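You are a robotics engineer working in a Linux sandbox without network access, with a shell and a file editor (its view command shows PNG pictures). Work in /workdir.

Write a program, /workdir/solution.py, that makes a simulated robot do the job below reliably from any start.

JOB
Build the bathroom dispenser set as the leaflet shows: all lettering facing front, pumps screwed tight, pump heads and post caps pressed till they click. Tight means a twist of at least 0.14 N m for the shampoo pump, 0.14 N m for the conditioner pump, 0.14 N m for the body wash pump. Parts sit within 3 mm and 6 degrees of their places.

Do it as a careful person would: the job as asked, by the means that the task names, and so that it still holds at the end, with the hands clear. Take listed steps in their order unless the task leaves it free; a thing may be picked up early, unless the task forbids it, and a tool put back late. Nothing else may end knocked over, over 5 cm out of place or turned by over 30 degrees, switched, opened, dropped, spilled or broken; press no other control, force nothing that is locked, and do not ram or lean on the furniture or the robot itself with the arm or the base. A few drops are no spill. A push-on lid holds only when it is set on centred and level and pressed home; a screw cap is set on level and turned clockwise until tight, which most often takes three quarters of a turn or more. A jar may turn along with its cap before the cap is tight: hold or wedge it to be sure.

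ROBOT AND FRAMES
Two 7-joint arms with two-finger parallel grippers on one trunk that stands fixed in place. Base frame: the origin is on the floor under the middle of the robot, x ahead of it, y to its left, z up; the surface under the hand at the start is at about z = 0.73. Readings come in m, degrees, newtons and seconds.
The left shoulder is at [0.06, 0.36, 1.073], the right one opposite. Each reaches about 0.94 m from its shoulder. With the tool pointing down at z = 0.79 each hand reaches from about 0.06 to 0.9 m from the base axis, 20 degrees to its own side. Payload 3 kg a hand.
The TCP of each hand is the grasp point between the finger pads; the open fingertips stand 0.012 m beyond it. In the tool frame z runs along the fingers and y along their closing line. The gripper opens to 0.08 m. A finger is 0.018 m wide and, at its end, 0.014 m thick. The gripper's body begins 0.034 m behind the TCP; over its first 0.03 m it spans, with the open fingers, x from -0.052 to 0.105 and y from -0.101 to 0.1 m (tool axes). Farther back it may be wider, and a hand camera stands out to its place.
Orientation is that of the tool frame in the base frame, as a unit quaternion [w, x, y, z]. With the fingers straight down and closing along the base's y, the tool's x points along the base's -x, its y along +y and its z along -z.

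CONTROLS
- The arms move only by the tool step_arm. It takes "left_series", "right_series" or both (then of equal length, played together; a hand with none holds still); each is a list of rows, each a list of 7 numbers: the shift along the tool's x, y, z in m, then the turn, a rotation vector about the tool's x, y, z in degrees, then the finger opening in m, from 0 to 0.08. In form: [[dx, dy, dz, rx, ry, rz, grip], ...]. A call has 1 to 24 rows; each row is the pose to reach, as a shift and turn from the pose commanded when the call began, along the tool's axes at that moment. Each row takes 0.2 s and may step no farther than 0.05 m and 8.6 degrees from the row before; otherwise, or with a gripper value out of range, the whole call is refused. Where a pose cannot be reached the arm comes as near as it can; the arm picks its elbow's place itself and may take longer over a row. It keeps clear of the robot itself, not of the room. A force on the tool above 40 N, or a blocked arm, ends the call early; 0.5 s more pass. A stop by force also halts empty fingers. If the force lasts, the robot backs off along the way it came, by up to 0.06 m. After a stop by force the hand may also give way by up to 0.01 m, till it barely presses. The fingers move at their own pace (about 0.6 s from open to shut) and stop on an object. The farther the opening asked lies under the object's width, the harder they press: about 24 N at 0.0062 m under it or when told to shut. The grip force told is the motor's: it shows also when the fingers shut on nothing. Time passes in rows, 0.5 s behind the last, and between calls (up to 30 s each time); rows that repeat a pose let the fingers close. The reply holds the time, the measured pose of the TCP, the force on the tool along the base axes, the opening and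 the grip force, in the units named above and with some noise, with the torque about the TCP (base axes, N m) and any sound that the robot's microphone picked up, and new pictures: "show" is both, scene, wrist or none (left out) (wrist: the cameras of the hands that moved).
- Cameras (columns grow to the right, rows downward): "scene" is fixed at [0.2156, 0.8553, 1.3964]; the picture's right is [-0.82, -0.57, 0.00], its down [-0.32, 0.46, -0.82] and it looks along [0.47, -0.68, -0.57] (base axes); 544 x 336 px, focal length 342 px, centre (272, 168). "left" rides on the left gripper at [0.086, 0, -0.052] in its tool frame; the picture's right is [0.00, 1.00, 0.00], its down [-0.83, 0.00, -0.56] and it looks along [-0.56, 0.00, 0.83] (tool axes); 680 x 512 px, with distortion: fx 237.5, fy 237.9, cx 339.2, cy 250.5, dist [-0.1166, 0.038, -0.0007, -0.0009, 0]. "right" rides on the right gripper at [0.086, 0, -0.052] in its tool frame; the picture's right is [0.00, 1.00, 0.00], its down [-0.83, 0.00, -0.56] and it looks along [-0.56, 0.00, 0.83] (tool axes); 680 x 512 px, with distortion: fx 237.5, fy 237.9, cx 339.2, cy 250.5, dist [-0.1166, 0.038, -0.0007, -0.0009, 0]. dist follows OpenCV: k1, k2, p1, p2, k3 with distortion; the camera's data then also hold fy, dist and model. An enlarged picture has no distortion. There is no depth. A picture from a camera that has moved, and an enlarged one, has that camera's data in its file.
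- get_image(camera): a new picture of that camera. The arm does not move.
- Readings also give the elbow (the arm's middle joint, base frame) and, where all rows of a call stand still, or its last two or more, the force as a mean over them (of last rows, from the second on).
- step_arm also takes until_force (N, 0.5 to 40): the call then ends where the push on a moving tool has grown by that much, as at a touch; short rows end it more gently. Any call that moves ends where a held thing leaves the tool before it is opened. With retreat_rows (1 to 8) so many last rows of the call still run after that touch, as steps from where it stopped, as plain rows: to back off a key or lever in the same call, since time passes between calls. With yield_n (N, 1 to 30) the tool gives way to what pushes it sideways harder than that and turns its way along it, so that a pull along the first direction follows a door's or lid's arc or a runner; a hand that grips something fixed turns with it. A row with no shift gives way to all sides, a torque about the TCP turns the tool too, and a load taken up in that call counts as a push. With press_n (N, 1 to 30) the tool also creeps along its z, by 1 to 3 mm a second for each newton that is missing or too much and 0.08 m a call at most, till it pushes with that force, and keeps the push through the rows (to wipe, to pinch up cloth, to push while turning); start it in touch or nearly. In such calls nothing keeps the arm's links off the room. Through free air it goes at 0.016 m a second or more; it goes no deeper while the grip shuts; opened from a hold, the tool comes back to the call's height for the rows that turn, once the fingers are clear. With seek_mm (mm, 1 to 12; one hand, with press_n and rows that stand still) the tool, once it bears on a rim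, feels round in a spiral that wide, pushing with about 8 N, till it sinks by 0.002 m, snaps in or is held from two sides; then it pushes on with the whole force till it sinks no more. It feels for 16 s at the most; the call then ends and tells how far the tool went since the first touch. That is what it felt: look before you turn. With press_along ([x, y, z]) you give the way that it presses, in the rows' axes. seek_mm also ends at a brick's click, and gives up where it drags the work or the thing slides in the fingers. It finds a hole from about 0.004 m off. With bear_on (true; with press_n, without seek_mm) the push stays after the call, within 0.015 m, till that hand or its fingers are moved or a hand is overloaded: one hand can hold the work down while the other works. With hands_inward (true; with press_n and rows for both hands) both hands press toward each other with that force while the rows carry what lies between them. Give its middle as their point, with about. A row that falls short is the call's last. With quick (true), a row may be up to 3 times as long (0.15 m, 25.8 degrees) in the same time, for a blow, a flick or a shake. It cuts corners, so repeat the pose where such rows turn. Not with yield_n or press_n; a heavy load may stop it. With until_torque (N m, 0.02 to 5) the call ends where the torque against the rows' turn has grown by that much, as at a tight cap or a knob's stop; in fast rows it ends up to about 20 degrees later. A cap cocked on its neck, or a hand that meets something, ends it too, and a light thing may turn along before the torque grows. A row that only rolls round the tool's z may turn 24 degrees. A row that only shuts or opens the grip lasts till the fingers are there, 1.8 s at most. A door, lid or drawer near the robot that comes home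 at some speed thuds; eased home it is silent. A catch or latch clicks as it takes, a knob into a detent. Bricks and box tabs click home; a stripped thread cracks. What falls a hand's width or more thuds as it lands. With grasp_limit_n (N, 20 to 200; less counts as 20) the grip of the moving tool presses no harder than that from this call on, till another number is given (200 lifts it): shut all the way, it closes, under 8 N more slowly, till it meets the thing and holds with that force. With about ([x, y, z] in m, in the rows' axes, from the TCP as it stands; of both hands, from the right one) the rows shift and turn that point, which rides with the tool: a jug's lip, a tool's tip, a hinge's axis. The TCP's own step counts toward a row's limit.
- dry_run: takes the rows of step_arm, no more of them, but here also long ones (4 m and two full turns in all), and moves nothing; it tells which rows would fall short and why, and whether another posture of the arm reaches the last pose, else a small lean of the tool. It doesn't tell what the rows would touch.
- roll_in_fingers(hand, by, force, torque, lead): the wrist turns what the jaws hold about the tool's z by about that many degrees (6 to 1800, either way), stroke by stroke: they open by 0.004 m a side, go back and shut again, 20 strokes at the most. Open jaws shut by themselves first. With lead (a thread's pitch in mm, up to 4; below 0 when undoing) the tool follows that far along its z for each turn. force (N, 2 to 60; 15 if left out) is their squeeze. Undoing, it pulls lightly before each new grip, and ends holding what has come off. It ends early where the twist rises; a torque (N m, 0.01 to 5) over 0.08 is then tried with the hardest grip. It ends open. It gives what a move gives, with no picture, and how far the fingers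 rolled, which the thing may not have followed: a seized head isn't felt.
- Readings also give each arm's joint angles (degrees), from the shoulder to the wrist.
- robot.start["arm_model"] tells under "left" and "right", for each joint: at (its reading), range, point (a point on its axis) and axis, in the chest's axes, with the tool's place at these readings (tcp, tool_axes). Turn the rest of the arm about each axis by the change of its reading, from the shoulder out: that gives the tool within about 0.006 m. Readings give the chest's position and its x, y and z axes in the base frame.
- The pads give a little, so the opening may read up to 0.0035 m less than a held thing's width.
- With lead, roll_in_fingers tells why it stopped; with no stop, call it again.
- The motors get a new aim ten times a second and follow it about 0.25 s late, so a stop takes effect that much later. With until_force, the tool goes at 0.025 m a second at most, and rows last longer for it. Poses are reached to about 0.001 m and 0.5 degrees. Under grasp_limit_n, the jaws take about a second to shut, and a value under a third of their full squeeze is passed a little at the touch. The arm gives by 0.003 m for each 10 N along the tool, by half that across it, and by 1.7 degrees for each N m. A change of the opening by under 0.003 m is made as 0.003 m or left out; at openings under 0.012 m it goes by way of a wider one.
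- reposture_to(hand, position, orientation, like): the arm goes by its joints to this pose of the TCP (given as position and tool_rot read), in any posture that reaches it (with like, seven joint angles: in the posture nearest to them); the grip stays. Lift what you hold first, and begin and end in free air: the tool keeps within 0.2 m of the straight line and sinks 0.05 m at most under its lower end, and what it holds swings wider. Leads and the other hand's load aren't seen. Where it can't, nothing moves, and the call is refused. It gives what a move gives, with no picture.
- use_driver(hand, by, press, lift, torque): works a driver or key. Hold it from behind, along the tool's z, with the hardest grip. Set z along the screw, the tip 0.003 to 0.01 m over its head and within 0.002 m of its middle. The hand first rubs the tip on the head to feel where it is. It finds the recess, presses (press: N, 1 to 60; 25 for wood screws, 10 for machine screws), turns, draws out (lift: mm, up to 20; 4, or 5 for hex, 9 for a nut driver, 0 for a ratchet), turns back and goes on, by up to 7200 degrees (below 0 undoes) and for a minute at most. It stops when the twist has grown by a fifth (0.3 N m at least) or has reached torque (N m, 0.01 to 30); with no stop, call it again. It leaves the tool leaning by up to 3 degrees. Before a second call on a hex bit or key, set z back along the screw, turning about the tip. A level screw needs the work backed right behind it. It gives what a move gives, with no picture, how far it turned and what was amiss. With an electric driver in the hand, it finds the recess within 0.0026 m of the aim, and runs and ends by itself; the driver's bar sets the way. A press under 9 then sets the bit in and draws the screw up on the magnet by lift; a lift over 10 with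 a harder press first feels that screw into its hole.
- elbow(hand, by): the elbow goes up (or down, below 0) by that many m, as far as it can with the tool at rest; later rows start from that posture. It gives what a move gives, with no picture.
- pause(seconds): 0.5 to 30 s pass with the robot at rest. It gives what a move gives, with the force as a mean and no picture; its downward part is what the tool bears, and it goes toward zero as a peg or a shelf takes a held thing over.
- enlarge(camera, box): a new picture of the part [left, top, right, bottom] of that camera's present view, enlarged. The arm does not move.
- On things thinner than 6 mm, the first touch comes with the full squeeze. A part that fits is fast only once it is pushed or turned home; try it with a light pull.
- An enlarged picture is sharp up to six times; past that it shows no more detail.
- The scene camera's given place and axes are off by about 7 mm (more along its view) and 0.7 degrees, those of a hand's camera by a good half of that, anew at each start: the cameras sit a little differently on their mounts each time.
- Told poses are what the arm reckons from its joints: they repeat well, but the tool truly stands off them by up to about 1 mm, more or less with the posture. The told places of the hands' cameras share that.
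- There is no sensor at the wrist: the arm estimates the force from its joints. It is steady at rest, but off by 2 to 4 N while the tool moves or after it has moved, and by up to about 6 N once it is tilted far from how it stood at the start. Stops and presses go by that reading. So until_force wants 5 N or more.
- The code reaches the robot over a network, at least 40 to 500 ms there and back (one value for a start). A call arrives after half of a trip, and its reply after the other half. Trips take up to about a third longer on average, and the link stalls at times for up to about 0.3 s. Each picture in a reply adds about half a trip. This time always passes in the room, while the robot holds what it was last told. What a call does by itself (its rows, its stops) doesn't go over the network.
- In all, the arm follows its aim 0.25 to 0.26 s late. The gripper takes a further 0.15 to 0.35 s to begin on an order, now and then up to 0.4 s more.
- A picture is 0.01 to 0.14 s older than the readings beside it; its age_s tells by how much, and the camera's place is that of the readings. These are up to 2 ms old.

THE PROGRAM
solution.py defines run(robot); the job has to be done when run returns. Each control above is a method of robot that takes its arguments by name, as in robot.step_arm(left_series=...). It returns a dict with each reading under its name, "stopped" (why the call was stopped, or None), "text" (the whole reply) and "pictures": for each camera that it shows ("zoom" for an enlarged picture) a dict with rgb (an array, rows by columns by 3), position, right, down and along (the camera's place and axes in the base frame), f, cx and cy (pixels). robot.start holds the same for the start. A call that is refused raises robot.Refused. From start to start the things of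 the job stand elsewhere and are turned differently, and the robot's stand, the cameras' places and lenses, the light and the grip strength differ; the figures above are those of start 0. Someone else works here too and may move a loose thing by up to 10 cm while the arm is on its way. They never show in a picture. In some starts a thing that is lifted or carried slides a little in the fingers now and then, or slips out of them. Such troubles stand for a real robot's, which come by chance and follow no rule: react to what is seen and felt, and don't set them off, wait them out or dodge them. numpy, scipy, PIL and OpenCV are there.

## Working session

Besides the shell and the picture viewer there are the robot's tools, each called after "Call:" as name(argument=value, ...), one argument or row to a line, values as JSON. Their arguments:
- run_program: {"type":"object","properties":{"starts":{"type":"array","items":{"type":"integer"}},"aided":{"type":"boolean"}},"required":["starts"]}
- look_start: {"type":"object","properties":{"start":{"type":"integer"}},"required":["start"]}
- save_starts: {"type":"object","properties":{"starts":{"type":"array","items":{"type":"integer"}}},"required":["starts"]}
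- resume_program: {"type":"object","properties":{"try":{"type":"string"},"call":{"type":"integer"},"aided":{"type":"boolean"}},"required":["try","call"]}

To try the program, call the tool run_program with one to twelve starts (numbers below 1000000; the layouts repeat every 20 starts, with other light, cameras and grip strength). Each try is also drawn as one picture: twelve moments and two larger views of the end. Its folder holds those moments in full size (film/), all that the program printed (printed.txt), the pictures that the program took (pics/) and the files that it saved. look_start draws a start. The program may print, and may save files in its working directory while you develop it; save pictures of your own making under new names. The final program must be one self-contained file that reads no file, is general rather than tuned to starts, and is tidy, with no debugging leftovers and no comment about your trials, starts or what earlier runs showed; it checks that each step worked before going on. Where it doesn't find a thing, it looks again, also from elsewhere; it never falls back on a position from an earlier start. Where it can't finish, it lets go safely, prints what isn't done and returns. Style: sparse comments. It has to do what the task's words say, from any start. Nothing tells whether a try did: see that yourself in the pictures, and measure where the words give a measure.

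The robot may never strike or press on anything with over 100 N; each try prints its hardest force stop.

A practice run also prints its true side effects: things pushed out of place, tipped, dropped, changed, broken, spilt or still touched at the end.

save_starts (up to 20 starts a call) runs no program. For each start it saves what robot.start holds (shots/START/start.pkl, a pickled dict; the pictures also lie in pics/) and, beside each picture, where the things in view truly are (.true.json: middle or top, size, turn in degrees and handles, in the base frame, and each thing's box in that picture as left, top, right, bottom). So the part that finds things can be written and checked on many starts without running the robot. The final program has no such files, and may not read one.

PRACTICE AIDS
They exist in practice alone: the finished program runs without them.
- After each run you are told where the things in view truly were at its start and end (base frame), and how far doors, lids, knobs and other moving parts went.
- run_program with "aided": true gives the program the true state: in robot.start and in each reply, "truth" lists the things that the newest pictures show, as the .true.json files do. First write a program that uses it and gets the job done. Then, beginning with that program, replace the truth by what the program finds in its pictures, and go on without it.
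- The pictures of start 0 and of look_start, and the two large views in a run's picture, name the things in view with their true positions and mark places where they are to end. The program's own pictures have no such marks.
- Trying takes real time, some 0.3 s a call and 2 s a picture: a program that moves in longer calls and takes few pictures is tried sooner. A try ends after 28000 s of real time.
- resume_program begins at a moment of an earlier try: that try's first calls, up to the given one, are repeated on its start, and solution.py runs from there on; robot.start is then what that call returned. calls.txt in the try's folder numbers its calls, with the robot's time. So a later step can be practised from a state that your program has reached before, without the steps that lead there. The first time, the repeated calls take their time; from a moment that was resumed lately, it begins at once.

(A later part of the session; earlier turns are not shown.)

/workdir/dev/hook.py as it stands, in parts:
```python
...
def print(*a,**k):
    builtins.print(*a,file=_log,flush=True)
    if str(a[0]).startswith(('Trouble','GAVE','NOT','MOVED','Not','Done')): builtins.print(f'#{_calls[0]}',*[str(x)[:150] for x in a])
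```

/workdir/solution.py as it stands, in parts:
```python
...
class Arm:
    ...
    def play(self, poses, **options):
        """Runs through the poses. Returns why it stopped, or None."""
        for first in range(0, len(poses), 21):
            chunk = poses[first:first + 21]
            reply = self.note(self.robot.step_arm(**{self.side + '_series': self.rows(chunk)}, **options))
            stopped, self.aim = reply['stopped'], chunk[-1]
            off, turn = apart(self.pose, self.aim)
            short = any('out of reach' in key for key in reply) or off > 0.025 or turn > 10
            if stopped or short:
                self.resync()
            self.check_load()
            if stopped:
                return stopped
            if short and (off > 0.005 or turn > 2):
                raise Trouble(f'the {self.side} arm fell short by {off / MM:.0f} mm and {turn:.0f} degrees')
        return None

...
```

Call:
run_program(
  starts=[200,201,202,203,204,205,206,207],
  aided=false,
)

```text
start 200: the program ran to its end; ended at 1138 s after 510 calls; force stops 0; side effects: none; picture: runs/052_start200/film.png
truly, at the start (base frame, m): dispenser stand middle [0.662, 0.018, 0.794], turned -174.0 degrees; shampoo bottle middle [0.559, 0.572, 0.791], turned 22.0 degrees; shampoo name plate middle [0.592, 0.31, 0.748], turned -83.0 degrees; conditioner bottle middle [0.753, 0.161, 0.791], turned 62.0 degrees; conditioner name plate middle [0.602, 0.228, 0.748], turned -83.0 degrees; body wash bottle middle [0.812, 0.582, 0.791], turned -77.0 degrees; body wash name plate middle [0.582, 0.391, 0.748], turned -83.0 degrees; lock bar middle [0.723, 0.38, 0.746], turned -77.0 degrees; shampoo pump middle [0.782, -0.137, 0.806], turned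 -73.0 degrees; shampoo pump head middle [0.652, -0.248, 0.74], turned -107.0 degrees; conditioner pump middle [0.798, -0.193, 0.806], turned -73.0 degrees; conditioner pump head middle [0.622, -0.089, 0.74], turned -111.0 degrees; body wash pump middle [0.815, -0.248, 0.806], turned -73.0 degrees; body wash pump head middle [0.547, -0.153, 0.74], turned -24.0 degrees; post cap middle [0.712, -0.186, 0.739], turned -58.0 degrees; post cap middle [0.716, -0.076, 0.739], turned -90.0 degrees
truly, at the end (base frame, m): dispenser stand middle [0.662, 0.018, 0.794], turned -174.0 degrees; shampoo bottle middle [0.725, 0.008, 0.803], turned -173.0 degrees; shampoo name plate middle [0.719, 0.064, 0.756], turned -174.0 degrees; conditioner bottle middle [0.664, 0.002, 0.803], turned -173.0 degrees; conditioner name plate middle [0.658, 0.058, 0.756], turned -174.0 degrees; body wash bottle middle [0.602, -0.005, 0.803], turned -173.0 degrees; body wash name plate middle [0.596, 0.052, 0.756], turned -174.0 degrees; lock bar middle [0.664, 0.002, 0.843], turned 6.0 degrees; shampoo pump middle [0.725, 0.008, 0.828], turned 9.0 degrees; shampoo pump head middle [0.724, 0.02, 0.889], turned -174.0 degrees; conditioner pump middle [0.664, 0.002, 0.828], turned -52.0 degrees; conditioner pump head middle [0.662, 0.014, 0.889], turned -174.0 degrees; body wash pump middle [0.602, -0.005, 0.828], turned -71.0 degrees; body wash pump head middle [0.601, 0.007, 0.889], turned -174.0 degrees; post cap middle [0.769, 0.013, 0.857], turned -27.0 degrees; post cap middle [0.558, -0.009, 0.857], turned 119.0 degrees
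Done: the set is built.

start 201: the program ran to its end; ended at 2121 s after 770 calls; force stops 0; side effects: none; picture: runs/052_start201/film.png
truly, at the start (base frame, m): dispenser stand middle [0.51, -0.096, 0.794], turned 6.0 degrees; shampoo bottle middle [0.659, 0.052, 0.791], turned -39.0 degrees; shampoo name plate middle [0.426, 0.211, 0.748], turned -86.0 degrees; conditioner bottle middle [0.537, 0.4, 0.791], turned 46.0 degrees; conditioner name plate middle [0.432, 0.129, 0.748], turned -86.0 degrees; body wash bottle middle [0.781, 0.188, 0.791], turned 95.0 degrees; body wash name plate middle [0.421, 0.292, 0.748], turned -86.0 degrees; lock bar middle [0.537, 0.172, 0.746], turned -67.0 degrees; shampoo pump middle [0.655, -0.233, 0.806], turned -109.0 degrees; shampoo pump head middle [0.543, -0.294, 0.74], turned -2.0 degrees; conditioner pump middle [0.636, -0.288, 0.806], turned -109.0 degrees; conditioner pump head middle [0.451, -0.202, 0.74], turned -88.0 degrees; body wash pump middle [0.617, -0.343, 0.806], turned -109.0 degrees; body wash pump head middle [0.408, -0.305, 0.74], turned 13.0 degrees; post cap middle [0.51, -0.228, 0.739], turned -58.0 degrees; post cap middle [0.543, -0.366, 0.739], turned -122.0 degrees
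truly, at the end (base frame, m): dispenser stand middle [0.521, -0.06, 0.794], turned -60.0 degrees; shampoo bottle middle [0.504, 0.002, 0.803], turned -60.0 degrees; shampoo name plate middle [0.454, -0.027, 0.756], turned -60.0 degrees; conditioner bottle middle [0.535, -0.052, 0.803], turned -59.0 degrees; conditioner name plate middle [0.432, 0.129, 0.748], turned -86.0 degrees; body wash bottle middle [0.566, -0.105, 0.803], turned -59.0 degrees; body wash name plate middle [0.465, 0.275, 0.732], turned -62.0 degrees; lock bar middle [0.535, -0.051, 0.843], turned -60.0 degrees; shampoo pump middle [0.504, 0.002, 0.828], turned -74.0 degrees; shampoo pump head middle [0.493, -0.003, 0.888], turned -62.0 degrees; conditioner pump middle [0.535, -0.052, 0.828], turned -95.0 degrees; conditioner pump head middle [0.524, -0.058, 0.889], turned -61.0 degrees; body wash pump middle [0.566, -0.105, 0.828], turned -78.0 degrees; body wash pump head middle [0.555, -0.111, 0.889], turned -61.0 degrees; post cap middle [0.588, -0.144, 0.857], turned -78.0 degrees; post cap middle [0.481, 0.04, 0.857], turned -144.0 degrees
Trouble: the body wash name plate slipped out of the fingers.
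Trouble: no way was found to stand the body wash name plate up.
Trouble: no way was found to stand the body wash name plate up.
Trouble: no way was found to stand the body wash name plate up.
Trouble: no way was found to stand the body wash name plate up.
Trouble: no way was found to stand the body wash name plate up.
Trouble: no way was found to stand the body wash name plate up.
Trouble: no way was found to stand the body wash name plate up.
Trouble: no way was found to stand the body wash name plate up.
Giving up: no way was found to stand the body wash name plate up.
Not done: body wash name plate, conditioner name plate.

start 202: the program ran to its end; ended at 1253 s after 535 calls; force stops 0; side effects: none; picture: runs/052_start202/film.png
truly, at the start (base frame, m): dispenser stand middle [0.622, 0.021, 0.794], turned -159.0 degrees; shampoo bottle middle [0.676, 0.455, 0.791], turned 9.0 degrees; shampoo name plate middle [0.504, 0.432, 0.748], turned -98.0 degrees; conditioner bottle middle [0.497, 0.16, 0.791], turned 43.0 degrees; conditioner name plate middle [0.493, 0.35, 0.748], turned -98.0 degrees; body wash bottle middle [0.821, 0.373, 0.791], turned -16.0 degrees; body wash name plate middle [0.515, 0.513, 0.748], turned -98.0 degrees; lock bar middle [0.592, 0.388, 0.746], turned -100.0 degrees; shampoo pump middle [0.694, -0.165, 0.806], turned -107.0 degrees; shampoo pump head middle [0.559, -0.323, 0.74], turned -114.0 degrees; conditioner pump middle [0.677, -0.221, 0.806], turned -107.0 degrees; conditioner pump head middle [0.473, -0.103, 0.74], turned -84.0 degrees; body wash pump middle [0.66, -0.277, 0.806], turned -107.0 degrees; body wash pump head middle [0.434, -0.204, 0.74], turned -169.0 degrees; post cap middle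 [0.55, -0.156, 0.739], turned -106.0 degrees; post cap middle [0.547, -0.245, 0.739], turned -60.0 degrees
truly, at the end (base frame, m): dispenser stand middle [0.6, 0.04, 0.794], turned -100.0 degrees; shampoo bottle middle [0.627, 0.099, 0.803], turned -100.0 degrees; shampoo name plate middle [0.57, 0.108, 0.756], turned -101.0 degrees; conditioner bottle middle [0.617, 0.038, 0.803], turned -100.0 degrees; conditioner name plate middle [0.56, 0.048, 0.756], turned -100.0 degrees; body wash bottle middle [0.605, -0.023, 0.803], turned -99.0 degrees; body wash name plate middle [0.55, -0.013, 0.756], turned -100.0 degrees; lock bar middle [0.617, 0.038, 0.843], turned 80.0 degrees; shampoo pump middle [0.627, 0.099, 0.828], turned -78.0 degrees; shampoo pump head middle [0.616, 0.101, 0.889], turned -100.0 degrees; conditioner pump middle [0.617, 0.038, 0.827], turned -100.0 degrees; conditioner pump head middle [0.605, 0.04, 0.889], turned -101.0 degrees; body wash pump middle [0.605, -0.023, 0.828], turned -138.0 degrees; body wash pump head middle [0.593, -0.022, 0.888], turned -98.0 degrees; post cap middle [0.597, -0.067, 0.857], turned -126.0 degrees; post cap middle [0.635, 0.142, 0.857], turned -99.0 degrees
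Done: the set is built.

start 203: the program ran to its end; ended at 1318 s after 582 calls; force stops 0; side effects: none; picture: runs/052_start203/film.png
truly, at the start (base frame, m): dispenser stand middle [0.675, -0.168, 0.794], turned -176.0 degrees; shampoo bottle middle [0.701, 0.277, 0.791], turned -95.0 degrees; shampoo name plate middle [0.505, 0.208, 0.748], turned -80.0 degrees; conditioner bottle middle [0.63, -0.004, 0.791], turned 37.0 degrees; conditioner name plate middle [0.519, 0.127, 0.748], turned -80.0 degrees; body wash bottle middle [0.638, 0.375, 0.791], turned 130.0 degrees; body wash name plate middle [0.491, 0.289, 0.748], turned -80.0 degrees; lock bar middle [0.6, 0.165, 0.746], turned -91.0 degrees; shampoo pump middle [0.758, -0.325, 0.806], turned -125.0 degrees; shampoo pump head middle [0.567, -0.478, 0.74], turned -71.0 degrees; conditioner pump middle [0.725, -0.373, 0.806], turned -125.0 degrees; conditioner pump head middle [0.545, -0.284, 0.74], turned -70.0 degrees; body wash pump middle [0.691, -0.42, 0.806], turned -125.0 degrees; body wash pump head middle [0.512, -0.382, 0.74], turned -86.0 degrees; post cap middle [0.605, -0.276, 0.739], turned -88.0 degrees; post cap middle [0.588, -0.422, 0.739], turned 90.0 degrees
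truly, at the end (base frame, m): dispenser stand middle [0.54, -0.101, 0.794], turned -100.0 degrees; shampoo bottle middle [0.567, -0.042, 0.803], turned -100.0 degrees; shampoo name plate middle [0.511, -0.032, 0.756], turned -100.0 degrees; conditioner bottle middle [0.556, -0.103, 0.803], turned -100.0 degrees; conditioner name plate middle [0.5, -0.093, 0.756], turned -100.0 degrees; body wash bottle middle [0.545, -0.164, 0.803], turned -100.0 degrees; body wash name plate middle [0.489, -0.154, 0.756], turned -99.0 degrees; lock bar middle [0.556, -0.103, 0.843], turned -100.0 degrees; shampoo pump middle [0.567, -0.042, 0.827], turned -160.0 degrees; shampoo pump head middle [0.555, -0.04, 0.889], turned -101.0 degrees; conditioner pump middle [0.556, -0.103, 0.828], turned -137.0 degrees; conditioner pump head middle [0.544, -0.101, 0.888], turned -99.0 degrees; body wash pump middle [0.545, -0.164, 0.827], turned -100.0 degrees; body wash pump head middle [0.534, -0.162, 0.888], turned -99.0 degrees; post cap middle [0.537, -0.208, 0.857], turned -94.0 degrees; post cap middle [0.574, 0.001, 0.857], turned 102.0 degrees
Trouble: the stand is not where it was.
Done: the set is built.

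start 204: the program ran to its end; ended at 1247 s after 549 calls; force stops 0; side effects: none; picture: runs/052_start204/film.png
truly, at the start (base frame, m): dispenser stand middle [0.503, -0.052, 0.794], turned 57.0 degrees; shampoo bottle middle [0.473, 0.437, 0.791], turned -167.0 degrees; shampoo name plate middle [0.453, 0.257, 0.748], turned -91.0 degrees; conditioner bottle middle [0.67, 0.218, 0.791], turned 75.0 degrees; conditioner name plate middle [0.452, 0.175, 0.748], turned -91.0 degrees; body wash bottle middle [0.66, 0.298, 0.791], turned -167.0 degrees; body wash name plate middle [0.454, 0.339, 0.748], turned -91.0 degrees; lock bar middle [0.554, 0.288, 0.746], turned -95.0 degrees; shampoo pump middle [0.586, -0.26, 0.806], turned -94.0 degrees; shampoo pump head middle [0.496, -0.425, 0.74], turned -115.0 degrees; conditioner pump middle [0.581, -0.318, 0.806], turned -94.0 degrees; conditioner pump head middle [0.423, -0.224, 0.74], turned -118.0 degrees; body wash pump middle [0.577, -0.376, 0.806], turned -94.0 degrees; body wash pump head middle [0.436, -0.305, 0.74], turned -89.0 degrees; post cap middle [0.494, -0.311, 0.739], turned -129.0 degrees; post cap middle [0.501, -0.258, 0.739], turned -129.0 degrees
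truly, at the end (base frame, m): dispenser stand middle [0.52, -0.04, 0.794], turned -90.0 degrees; shampoo bottle middle [0.536, 0.023, 0.803], turned -90.0 degrees; shampoo name plate middle [0.479, 0.022, 0.756], turned -90.0 degrees; conditioner bottle middle [0.537, -0.039, 0.803], turned -90.0 degrees; conditioner name plate middle [0.479, -0.041, 0.756], turned -90.0 degrees; body wash bottle middle [0.537, -0.102, 0.803], turned -89.0 degrees; body wash name plate middle [0.479, -0.102, 0.756], turned -90.0 degrees; lock bar middle [0.537, -0.04, 0.843], turned 90.0 degrees; shampoo pump middle [0.536, 0.023, 0.827], turned -130.0 degrees; shampoo pump head middle [0.524, 0.022, 0.889], turned -89.0 degrees; conditioner pump middle [0.537, -0.039, 0.827], turned -90.0 degrees; conditioner pump head middle [0.525, -0.04, 0.889], turned -89.0 degrees; body wash pump middle [0.537, -0.102, 0.828], turned -128.0 degrees; body wash pump head middle [0.525, -0.102, 0.889], turned -89.0 degrees; post cap middle [0.536, 0.066, 0.857], turned -141.0 degrees; post cap middle [0.536, -0.146, 0.857], turned -142.0 degrees
Done: the set is built.

start 205: the program ran to its end; ended at 1442 s after 528 calls; force stops 0; side effects: none; picture: runs/052_start205/film.png
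truly, at the start (base frame, m): dispenser stand middle [0.555, 0.075, 0.794], turned -81.0 degrees; shampoo bottle middle [0.679, 0.432, 0.791], turned 131.0 degrees; shampoo name plate middle [0.417, 0.285, 0.748], turned -99.0 degrees; conditioner bottle middle [0.727, 0.548, 0.791], turned -163.0 degrees; conditioner name plate middle [0.405, 0.204, 0.748], turned -99.0 degrees; body wash bottle middle [0.65, 0.336, 0.791], turned -117.0 degrees; body wash name plate middle [0.429, 0.366, 0.748], turned -99.0 degrees; lock bar middle [0.553, 0.376, 0.746], turned -87.0 degrees; shampoo pump middle [0.666, -0.15, 0.806], turned -115.0 degrees; shampoo pump head middle [0.514, -0.167, 0.74], turned -91.0 degrees; conditioner pump middle [0.641, -0.203, 0.806], turned -115.0 degrees; conditioner pump head middle [0.446, -0.124, 0.74], turned -110.0 degrees; body wash pump middle [0.617, -0.255, 0.806], turned -115.0 degrees; body wash pump head middle [0.419, -0.219, 0.74], turned -61.0 degrees; post cap middle [0.536, -0.118, 0.739], turned -7.0 degrees; post cap middle [0.491, -0.252, 0.739], turned -71.0 degrees
truly, at the end (base frame, m): dispenser stand middle [0.555, 0.075, 0.794], turned -81.0 degrees; shampoo bottle middle [0.561, 0.139, 0.803], turned -80.0 degrees; shampoo name plate middle [0.505, 0.13, 0.756], turned -81.0 degrees; conditioner bottle middle [0.571, 0.078, 0.803], turned -80.0 degrees; conditioner name plate middle [0.514, 0.069, 0.756], turned -81.0 degrees; body wash bottle middle [0.581, 0.017, 0.803], turned -80.0 degrees; body wash name plate middle [0.525, 0.008, 0.756], turned -81.0 degrees; lock bar middle [0.571, 0.078, 0.843], turned -81.0 degrees; shampoo pump middle [0.561, 0.139, 0.827], turned -140.0 degrees; shampoo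 pump head middle [0.549, 0.138, 0.888], turned -81.0 degrees; conditioner pump middle [0.571, 0.078, 0.828], turned -98.0 degrees; conditioner pump head middle [0.559, 0.076, 0.888], turned -80.0 degrees; body wash pump middle [0.581, 0.017, 0.828], turned -138.0 degrees; body wash pump head middle [0.569, 0.015, 0.889], turned -81.0 degrees; post cap middle [0.588, -0.027, 0.857], turned -19.0 degrees; post cap middle [0.554, 0.183, 0.857], turned -67.0 degrees
Done: the set is built.

start 206: the program ran to its end; ended at 1476 s after 614 calls; force stops 0; side effects: none; picture: runs/052_start206/film.png
truly, at the start (base frame, m): dispenser stand middle [0.589, 0.021, 0.794], turned 6.0 degrees; shampoo bottle middle [0.789, 0.412, 0.791], turned 122.0 degrees; shampoo name plate middle [0.45, 0.376, 0.748], turned -97.0 degrees; conditioner bottle middle [0.729, 0.289, 0.791], turned -86.0 degrees; conditioner name plate middle [0.44, 0.295, 0.748], turned -97.0 degrees; body wash bottle middle [0.64, 0.149, 0.791], turned 139.0 degrees; body wash name plate middle [0.46, 0.457, 0.748], turned -97.0 degrees; lock bar middle [0.607, 0.33, 0.746], turned -109.0 degrees; shampoo pump middle [0.628, -0.096, 0.806], turned -88.0 degrees; shampoo pump head middle [0.455, -0.305, 0.74], turned -80.0 degrees; conditioner pump middle [0.63, -0.154, 0.806], turned -88.0 degrees; conditioner pump head middle [0.475, -0.156, 0.74], turned 174.0 degrees; body wash pump middle [0.632, -0.212, 0.806], turned -88.0 degrees; body wash pump head middle [0.49, -0.237, 0.74], turned -96.0 degrees; post cap middle [0.459, -0.102, 0.739], turned 125.0 degrees; post cap middle [0.567, -0.149, 0.739], turned -68.0 degrees
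truly, at the end (base frame, m): dispenser stand middle [0.519, 0.081, 0.794], turned -60.0 degrees; shampoo bottle middle [0.502, 0.143, 0.803], turned -60.0 degrees; shampoo name plate middle [0.452, 0.115, 0.756], turned -61.0 degrees; conditioner bottle middle [0.533, 0.089, 0.803], turned -59.0 degrees; conditioner name plate middle [0.483, 0.061, 0.756], turned -60.0 degrees; body wash bottle middle [0.564, 0.035, 0.803], turned -59.0 degrees; body wash name plate middle [0.515, 0.006, 0.756], turned -60.0 degrees; lock bar middle [0.533, 0.089, 0.843], turned 120.0 degrees; shampoo pump middle [0.502, 0.143, 0.828], turned -58.0 degrees; shampoo pump head middle [0.492, 0.137, 0.889], turned -60.0 degrees; conditioner pump middle [0.533, 0.089, 0.828], turned -98.0 degrees; conditioner pump head middle [0.523, 0.083, 0.889], turned -61.0 degrees; body wash pump middle [0.564, 0.035, 0.828], turned -58.0 degrees; body wash pump head middle [0.553, 0.029, 0.889], turned -60.0 degrees; post cap middle [0.48, 0.181, 0.857], turned 110.0 degrees; post cap middle [0.586, -0.003, 0.857], turned 8.0 degrees
Done: the set is built.

start 207: the program ran to its end; ended at 1341 s after 609 calls; force stops 0; side effects: none; picture: runs/052_start207/film.png
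truly, at the start (base frame, m): dispenser stand middle [0.642, -0.106, 0.794], turned -178.0 degrees; shampoo bottle middle [0.594, 0.454, 0.791], turned 170.0 degrees; shampoo name plate middle [0.538, 0.18, 0.748], turned -87.0 degrees; conditioner bottle middle [0.678, 0.476, 0.791], turned -135.0 degrees; conditioner name plate middle [0.543, 0.098, 0.748], turned -87.0 degrees; body wash bottle middle [0.776, 0.113, 0.791], turned 68.0 degrees; body wash name plate middle [0.534, 0.262, 0.748], turned -87.0 degrees; lock bar middle [0.637, 0.168, 0.746], turned -72.0 degrees; shampoo pump middle [0.72, -0.24, 0.806], turned -58.0 degrees; shampoo pump head middle [0.518, -0.375, 0.74], turned -131.0 degrees; conditioner pump middle [0.751, -0.289, 0.806], turned -58.0 degrees; conditioner pump head middle [0.54, -0.223, 0.74], turned -123.0 degrees; body wash pump middle [0.781, -0.338, 0.806], turned -58.0 degrees; body wash pump head middle [0.505, -0.299, 0.74], turned -114.0 degrees; post cap middle [0.628, -0.226, 0.739], turned -56.0 degrees; post cap middle [0.559, -0.304, 0.739], turned -93.0 degrees
truly, at the end (base frame, m): dispenser stand middle [0.62, -0.081, 0.794], turned -150.0 degrees; shampoo bottle middle [0.682, -0.063, 0.803], turned -149.0 degrees; shampoo name plate middle [0.653, -0.014, 0.756], turned -150.0 degrees; conditioner bottle middle [0.628, -0.095, 0.803], turned -148.0 degrees; conditioner name plate middle [0.599, -0.045, 0.756], turned -150.0 degrees; body wash bottle middle [0.575, -0.126, 0.803], turned -149.0 degrees; body wash name plate middle [0.545, -0.077, 0.756], turned -150.0 degrees; lock bar middle [0.629, -0.094, 0.843], turned 30.0 degrees; shampoo pump middle [0.682, -0.063, 0.827], turned -28.0 degrees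; shampoo pump head middle [0.676, -0.053, 0.888], turned -151.0 degrees; conditioner pump middle [0.628, -0.095, 0.828], turned -45.0 degrees; conditioner pump head middle [0.622, -0.084, 0.889], turned -150.0 degrees; body wash pump middle [0.575, -0.126, 0.828], turned -26.0 degrees; body wash pump head middle [0.569, -0.116, 0.889], turned -151.0 degrees; post cap middle [0.72, -0.041, 0.857], turned 113.0 degrees; post cap middle [0.536, -0.148, 0.857], turned -80.0 degrees
Trouble: the left post cap is not where it was.
Done: the set is built.
```

View /workdir/runs/052_start201/film.png

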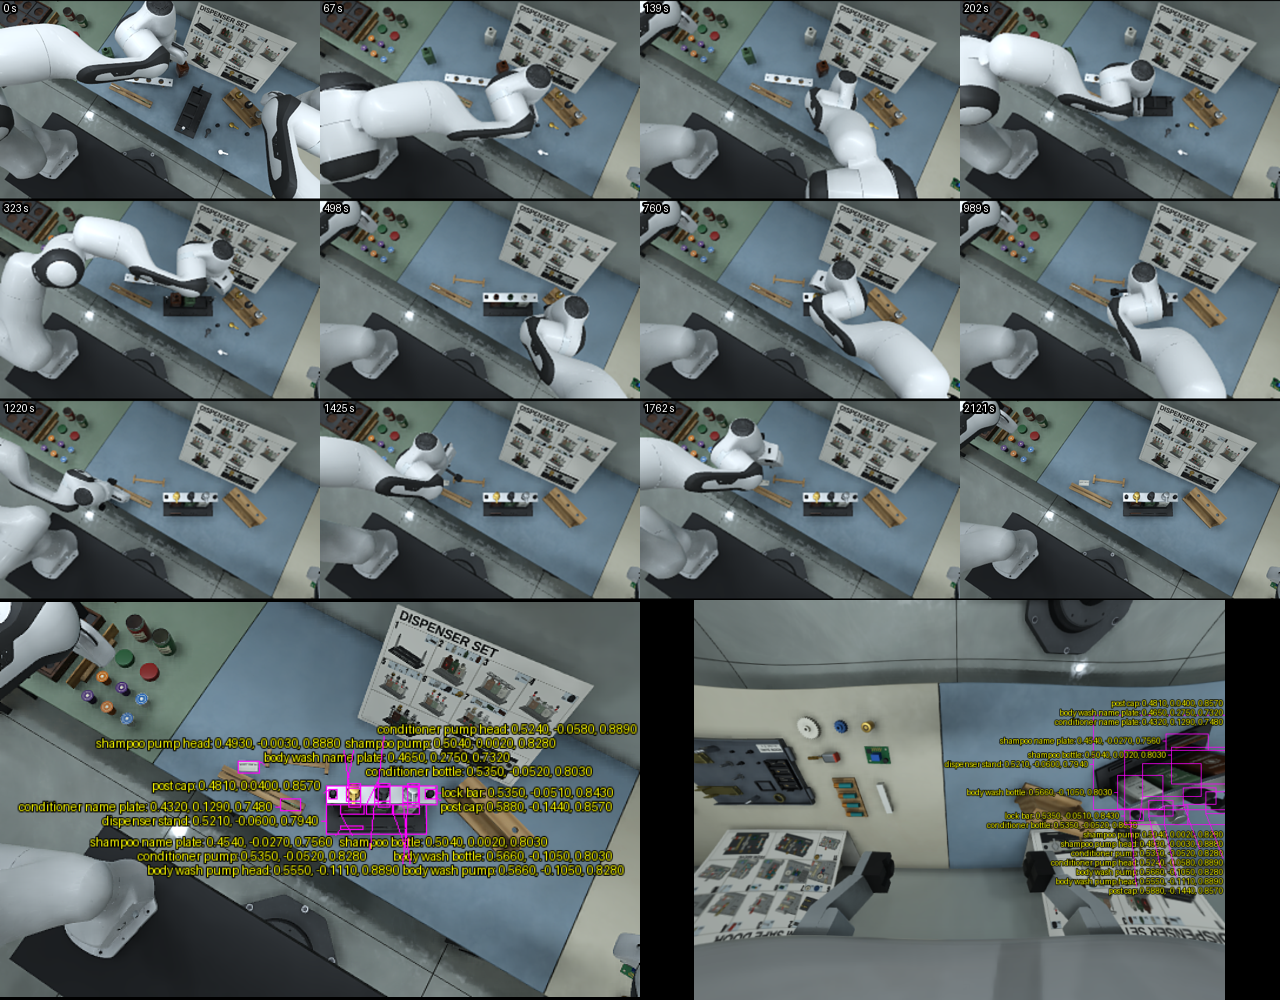

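```bash
cd /workdir; cp solution.py dev/safe_052.py; ls runs/052_start201 runs/052_start201/film; ls runs/052_start201/pics | wc -l;  ls runs/052_start201/pics | grep png | sed -n '85,125p' | tr '\n' ' '; awk '{print $1,$2,$4}' runs/052_start201/calls.txt | sed -n '480,620p' | tr '\n' ';' | sed 's/step_arm/s/g; s/enlarge/E/g'; cat dev/sh.py
```

```text
runs/052_start201:
calls.txt
film
film.png
pics
printed.txt
solution.py

runs/052_start201/film:
00_0s.png
01_67s.png
02_139s.png
03_202s.png
04_323s.png
05_498s.png
06_760s.png
07_989s.png
08_1220s.png
09_1425s.png
10_1762s.png
11_2121s.png
392
488_zoom.png 489_zoom.png 490_zoom.png 503_zoom.png 504_zoom.png 510_zoom.png 511_zoom.png 516_zoom.png 530_zoom.png 532_zoom.png 534_zoom.png 537_zoom.png 539_zoom.png 543_zoom.png 545_zoom.png 548_zoom.png 551_zoom.png 553_zoom.png 556_zoom.png 559_zoom.png 562_zoom.png 569_zoom.png 571_zoom.png 573_zoom.png 576_zoom.png 578_zoom.png 582_zoom.png 584_zoom.png 586_zoom.png 588_zoom.png 590_zoom.png 593_zoom.png 597_zoom.png 602_zoom.png 608_zoom.png 610_zoom.png 612_zoom.png 614_zoom.png 616_zoom.png 620_zoom.png 622_zoom.png 480 1262.7 s;481 1264.6 reposture_to;482 1265.1 E;483 1268.6 s;484 1269.0 E;485 1272.3 s;486 1274.6 reposture_to;487 1277.0 s;488 1277.4 E;489 1280.9 s;490 1281.3 E;491 1285.2 s;492 1285.7 E;493 1289.4 s;494 1291.4 reposture_to;495 1291.8 E;496 1295.1 s;497 1295.5 E;498 1310.4 s;499 1314.0 s;500 1314.4 E;501 1318.9 s;502 1322.5 s;503 1322.9 E;504 1327.4 s;505 1331.0 s;506 1331.4 E;507 1340.8 s;508 1346.1 s;509 1348.1 s;510 1350.7 reposture_to;511 1353.4 s;512 1353.8 E;513 1357.3 s;514 1357.7 E;515 1361.9 s;516 1362.3 E;517 1365.8 s;518 1367.7 reposture_to;519 1368.2 E;520 1371.6 s;521 1372.1 E;522 1376.2 s;523 1378.3 reposture_to;524 1381.2 s;525 1381.6 E;526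 1385.1 s;527 1385.5 E;528 1389.5 s;529 1389.9 E;530 1393.4 s;531 1393.8 E;532 1397.2 s;533 1397.6 E;534 1412.8 s;535 1416.4 s;536 1416.8 E;537 1421.3 s;538 1424.9 s;539 1425.3 E;540 1431.2 s;541 1436.3 s;542 1440.8 s;543 1444.4 s;544 1444.8 E;545 1454.8 s;546 1460.1 s;547 1465.3 s;548 1467.4 s;549 1469.8 s;550 1470.3 E;551 1473.8 s;552 1474.2 E;553 1478.1 s;554 1478.5 E;555 1482.0 s;556 1482.5 E;557 1485.8 s;558 1486.2 E;559 1489.9 s;560 1492.3 s;561 1494.5 reposture_to;562 1494.9 E;563 1498.4 s;564 1498.8 E;565 1502.9 s;566 1503.4 E;567 1506.9 s;568 1507.3 E;569 1510.8 s;570 1511.2 E;571 1525.1 s;572 1528.6 s;573 1529.0 E;574 1533.5 s;575 1537.1 s;576 1537.5 E;577 1543.2 s;578 1548.3 s;579 1551.9 s;580 1555.4 s;581 1555.9 E;582 1565.4 s;583 1570.8 s;584 1575.9 s;585 1578.0 s;586 1580.5 s;587 1580.9 E;588 1584.4 s;589 1584.8 E;590 1588.7 s;591 1589.2 E;592 1592.8 s;593 1593.2 E;594 1596.5 s;595 1597.0 E;596 1600.2 s;597 1602.7 s;598 1603.1 E;599 1606.8 s;600 1607.2 E;601 1611.1 s;602 1613.2 reposture_to;603 1613.6 E;604 1617.3 s;605 1617.8 E;606 1621.1 s;607 1621.5 E;608 1636.1 s;609 1639.6 s;610 1640.0 E;611 1644.5 s;612 1648.1 s;613 1648.5 E;614 1653.0 s;615 1656.6 s;616 1657.0 E;617 1666.3 s;618 1671.6 s;619 1673.6 s;620 1676.2 reposture_to;from dv import *
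run=sys.argv[1]; run=glob.glob(f'/workdir/runs/{run}*')[0]; nums=[int(a) for a in sys.argv[2:]]
V=views(run,nums=nums,shared=False); k=1 if len(V)<=4 else .7 if len(V)<=9 else .55
sheet('a',[draw(v,scale=k) for v in V],2 if len(V)<=4 else 3 if len(V)<=9 else 4,labels=[v.num for v in V])
```

```bash
cd /workdir; ls runs/052_start201/pics | grep png | sed -n '60,86p' | tr '\n' ' '; awk '{print $1,$2,$4}' runs/052_start201/calls.txt | sed -n '425,480p' | tr '\n' ';' | sed 's/step_arm/s/g; s/enlarge/E/g'; echo; cat dev/t76.py; cat dev/dv.py | head -70; python3 - <<'E'
from PIL import Image
import glob
fs=sorted(glob.glob('/workdir/runs/052_start201/pics/*zoom.png'))
sel=fs[-3:]
im=Image.new('RGB',(680*3,512))
for i,f in enumerate(sel): im.paste(Image.open(f).resize((680,512)),(680*i,0))
im.resize((1530,384)).save('/workdir/pics/a.png'); print(sel)
E
```

```text
351_zoom.png 354_zoom.png 355_zoom.png 361_zoom.png 362_zoom.png 363_zoom.png 403_zoom.png 407_zoom.png 412_zoom.png 413_zoom.png 414_zoom.png 426_zoom.png 429_zoom.png 434_zoom.png 435_zoom.png 436_zoom.png 448_zoom.png 451_zoom.png 458_zoom.png 459_zoom.png 460_zoom.png 472_zoom.png 476_zoom.png 477_zoom.png 481_zoom.png 488_zoom.png 489_zoom.png 425 1119.0 s;426 1122.3 s;427 1128.5 s;428 1128.9 E;429 1133.3 s;430 1135.5 s;431 1137.4 s;432 1143.0 s;433 1144.7 s;434 1149.7 s;435 1150.1 E;436 1152.8 E;437 1153.5 E;438 1156.4 s;439 1157.9 s;440 1159.5 s;441 1161.0 s;442 1162.5 s;443 1164.5 s;444 1166.5 s;445 1167.2 dry_run;446 1170.0 s;447 1171.3 reposture_to;448 1174.7 s;449 1175.1 E;450 1175.9 E;451 1182.2 s;452 1184.3 s;453 1187.3 reposture_to;454 1191.5 s;455 1193.9 s;456 1194.4 E;457 1195.2 E;458 1201.0 s;459 1205.2 reposture_to;460 1207.9 s;461 1214.2 s;462 1214.6 E;463 1220.0 s;464 1222.1 s;465 1224.1 s;466 1225.8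 s;467 1229.5 s;468 1232.5 s;469 1232.9 dry_run;470 1235.5 s;471 1240.5 reposture_to;472 1245.2 s;473 1247.8 reposture_to;474 1250.4 s;475 1250.9 E;476 1254.4 s;477 1254.9 E;478 1258.8 s;479 1259.2 E;480 1262.7 s;
# whole dry jobs: normal / random layouts; fallen bottles
from t74 import *
import t58,t64
def whole(J,s):
    t0=time.time(); J.__class__=Dry; J.out=[]; J.level=J.stand.pose[2,3]; J.part=None
    try: J.set_up_stand()
    except Trouble: J.out.append('FAIL(stand)')
    for p in J.parts:
        J.part=p; n=len(J.out)
        try: J.fetch(p)
        except Trouble: J.out.append(f'FAIL({p.name})')
        if len(J.out)==n+1 and J.out[-1].startswith('[put') and 'NOROUTE' not in J.out[-1]: J.out[-1]=J.out[-1].split()[1]
        p.pose=J.stand.pose@p.goal; p.seated=True; p.rack=None
    print(s,*J.out,round(time.time()-t0),flush=True)
for s in (map(int,sys.argv[3:]) if sys.argv[2]=="l" else range(int(sys.argv[2]),int(sys.argv[3]))):
    if sys.argv[1]=='normal': whole(truejob(s),s)
    elif sys.argv[1]=='random': whole(t58.randomjob(s),s)
    else:
        k,J,b=t64.fall(s); J.__class__=Dry; J.out=[]; J.part=b; t0=time.time(); first=show(b.pose)
        try: J.fetch(b)
        except Trouble: J.out.append('FAIL')
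        print(s,k,first,*J.out,round(time.time()-t0),flush=True)
import pickle,glob,os,sys,json,time
for f in sorted(glob.glob('/workdir/dev/p[0-9]*_*.py')): exec(compile(open(f).read(),f,'exec'))
from PIL import Image
def rundir(n): return n if isinstance(n,str) else glob.glob(f'/workdir/runs/{n:03d}_*')[0]
def views(run,tag=None,shared=True,nums=None):
    run=rundir(run); out=[]; lenses={}
    pngs=sorted(glob.glob(run+'/pics/*_zoom.png'),key=lambda f:int(os.path.basename(f).split('_')[0]))
    fs=sorted(glob.glob(run+'/v[0-9]*.pkl'),key=lambda f:int(os.path.basename(f)[1:-4]))
    pngs=pngs[len(pngs)-len(fs):]
    for k,(f,png) in enumerate(zip(fs,pngs)):
        if nums and k+1 not in nums: continue
        d=pickle.load(open(f,'rb'))
        if tag and not any(d['tag'].startswith(t) for t in ([tag] if isinstance(tag,str) else tag)): continue
        L=lenses.setdefault(d['side'],Lens(d['mount'])) if shared else Lens(d['mount'])
        L.error=d['error']
        v=View(dict(d['pic'],rgb=np.array(Image.open(png).convert('RGB'))),L,d['tcp'],d['opening']); v.d=d; v.tag=d['tag']; v.side=d['side']; v.num=k+1
        out.append(v)
    return out
def truth(start):
    T={}
    for c in ['scene','left','right']:
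        for t in json.load(open(f'/workdir/shots/{start%20}/pics/000_{c}.true.json'))['things']:
            T[(t['name'],tuple(t['centre']))]=t
    return list(T.values())
def draw(view,items=(),scale=1,others=()):
    im=cv2.resize(view.rgb,None,fx=scale,fy=scale,interpolation=cv2.INTER_CUBIC if scale>1 else cv2.INTER_AREA)
    im=(255*(im/255.)**0.8).astype(np.uint8)
    for shape,T in items:
        Q,uv,n,w=view.edges(shape,T,others)
        for p in uv: cv2.circle(im,tuple(np.round(((p+.5)*scale-.5)*16).astype(int)),11,(255,0,0),-1,cv2.LINE_AA,4)
    return im
def sheet(name,ims,cols=2,rot=True,labels=None):
    h=max(i.shape[0] for i in ims);w=max(i.shape[1] for i in ims)
    M=np.zeros((-(-len(ims)//cols)*h,cols*w,3),np.uint8)
    for k,i in enumerate(ims):
        M[k//cols*h:k//cols*h+i.shape[0],k%cols*w:k%cols*w+i.shape[1]]=i[::-1,::-1] if rot else i
        if labels: cv2.putText(M,str(labels[k]),(k%cols*w+3,k//cols*h+14),0,.45,(255,255,0),1,cv2.LINE_AA)
    Image.fromarray(M).save(f'/workdir/pics/{name}.png')
def show(T): return f"({T[0,3]*1000:.2f} {T[1,3]*1000:.2f} {T[2,3]*1000:.2f} yaw {yaw_of(T):.2f} tilt {tilt_of(T):.2f})"
def dims(make,par,sets,names=None,iters=6,reach=0.8,verbose=True,free=(1,1,0,0,0,1)):
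    from scipy.spatial import cKDTree
    par=dict(par); names=names or list(par)
    for it in range(iters):
        sh=make(**par); rows=[];Js=[];Ws=[]
        shs={k:make(**{**par,k:par[k]+1e-3}) for k in names}
        for S in sets:
            S[0],q=fit(sh,S[0],S[1],free,(reach,reach)); T=S[0]
            for v in S[1]:
                Q,uv,n,w=v.edges(sh,T)
                if not len(Q): continue
                px=max(1.5,reach*MM*v.scale(T[:3,3])); off,tr=find_edges(v,uv,n,px); J=[]
                for k in names:
                    Q2,uv2,_,_=v.edges(shs[k],T)
                    d,i=cKDTree(Q2).query(Q); uv2=np.where(d[:,None]<1e-5,uv2[i],uv)
                    J.append(((uv2-uv)*n).sum(1)/1e-3)
                Js.append(np.array(J).T);rows.append(off);Ws.append(np.c_[w*tr,np.full(len(w),px*.4)])
        J=np.vstack(Js);e=np.concatenate(rows);W0=np.vstack(Ws);d=np.zeros(len(names))
        for _ in range(8):
            W=W0[:,0]/(1+((e-J@d)/W0[:,1])**2)**2
            d=np.linalg.solve(J.T@(J*W[:,None])+0.3*np.eye(len(d)),J.T@(W*e))
        for k,x in zip(names,d): par[k]+=x
    if verbose: print({k:round(float(v),2) for k,v in par.items()},'rms',np.sqrt((W*(e-J@d)**2).sum()/W.sum()).round(3))
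    return par
def tpose(start,name,k=0):
    t=[t for t in truth(start) if t['name']==name][k]; c=np.array(t['centre'])*1000; z=t['foot_top_z'][0]*1000
    T=mm(c[0],c[1],z,t['yaw'])
    if name.endswith('head'): T=T@mm(0,12,0)
    if name.endswith('pump'): T=T@mm(0,0,84)
    return T
def calib(V,side,T0,use=('stand','survey','far'),fingers=True,verbose=True):
['/workdir/runs/052_start201/pics/822_zoom.png', '/workdir/runs/052_start201/pics/826_zoom.png', '/workdir/runs/052_start201/pics/831_zoom.png']
```

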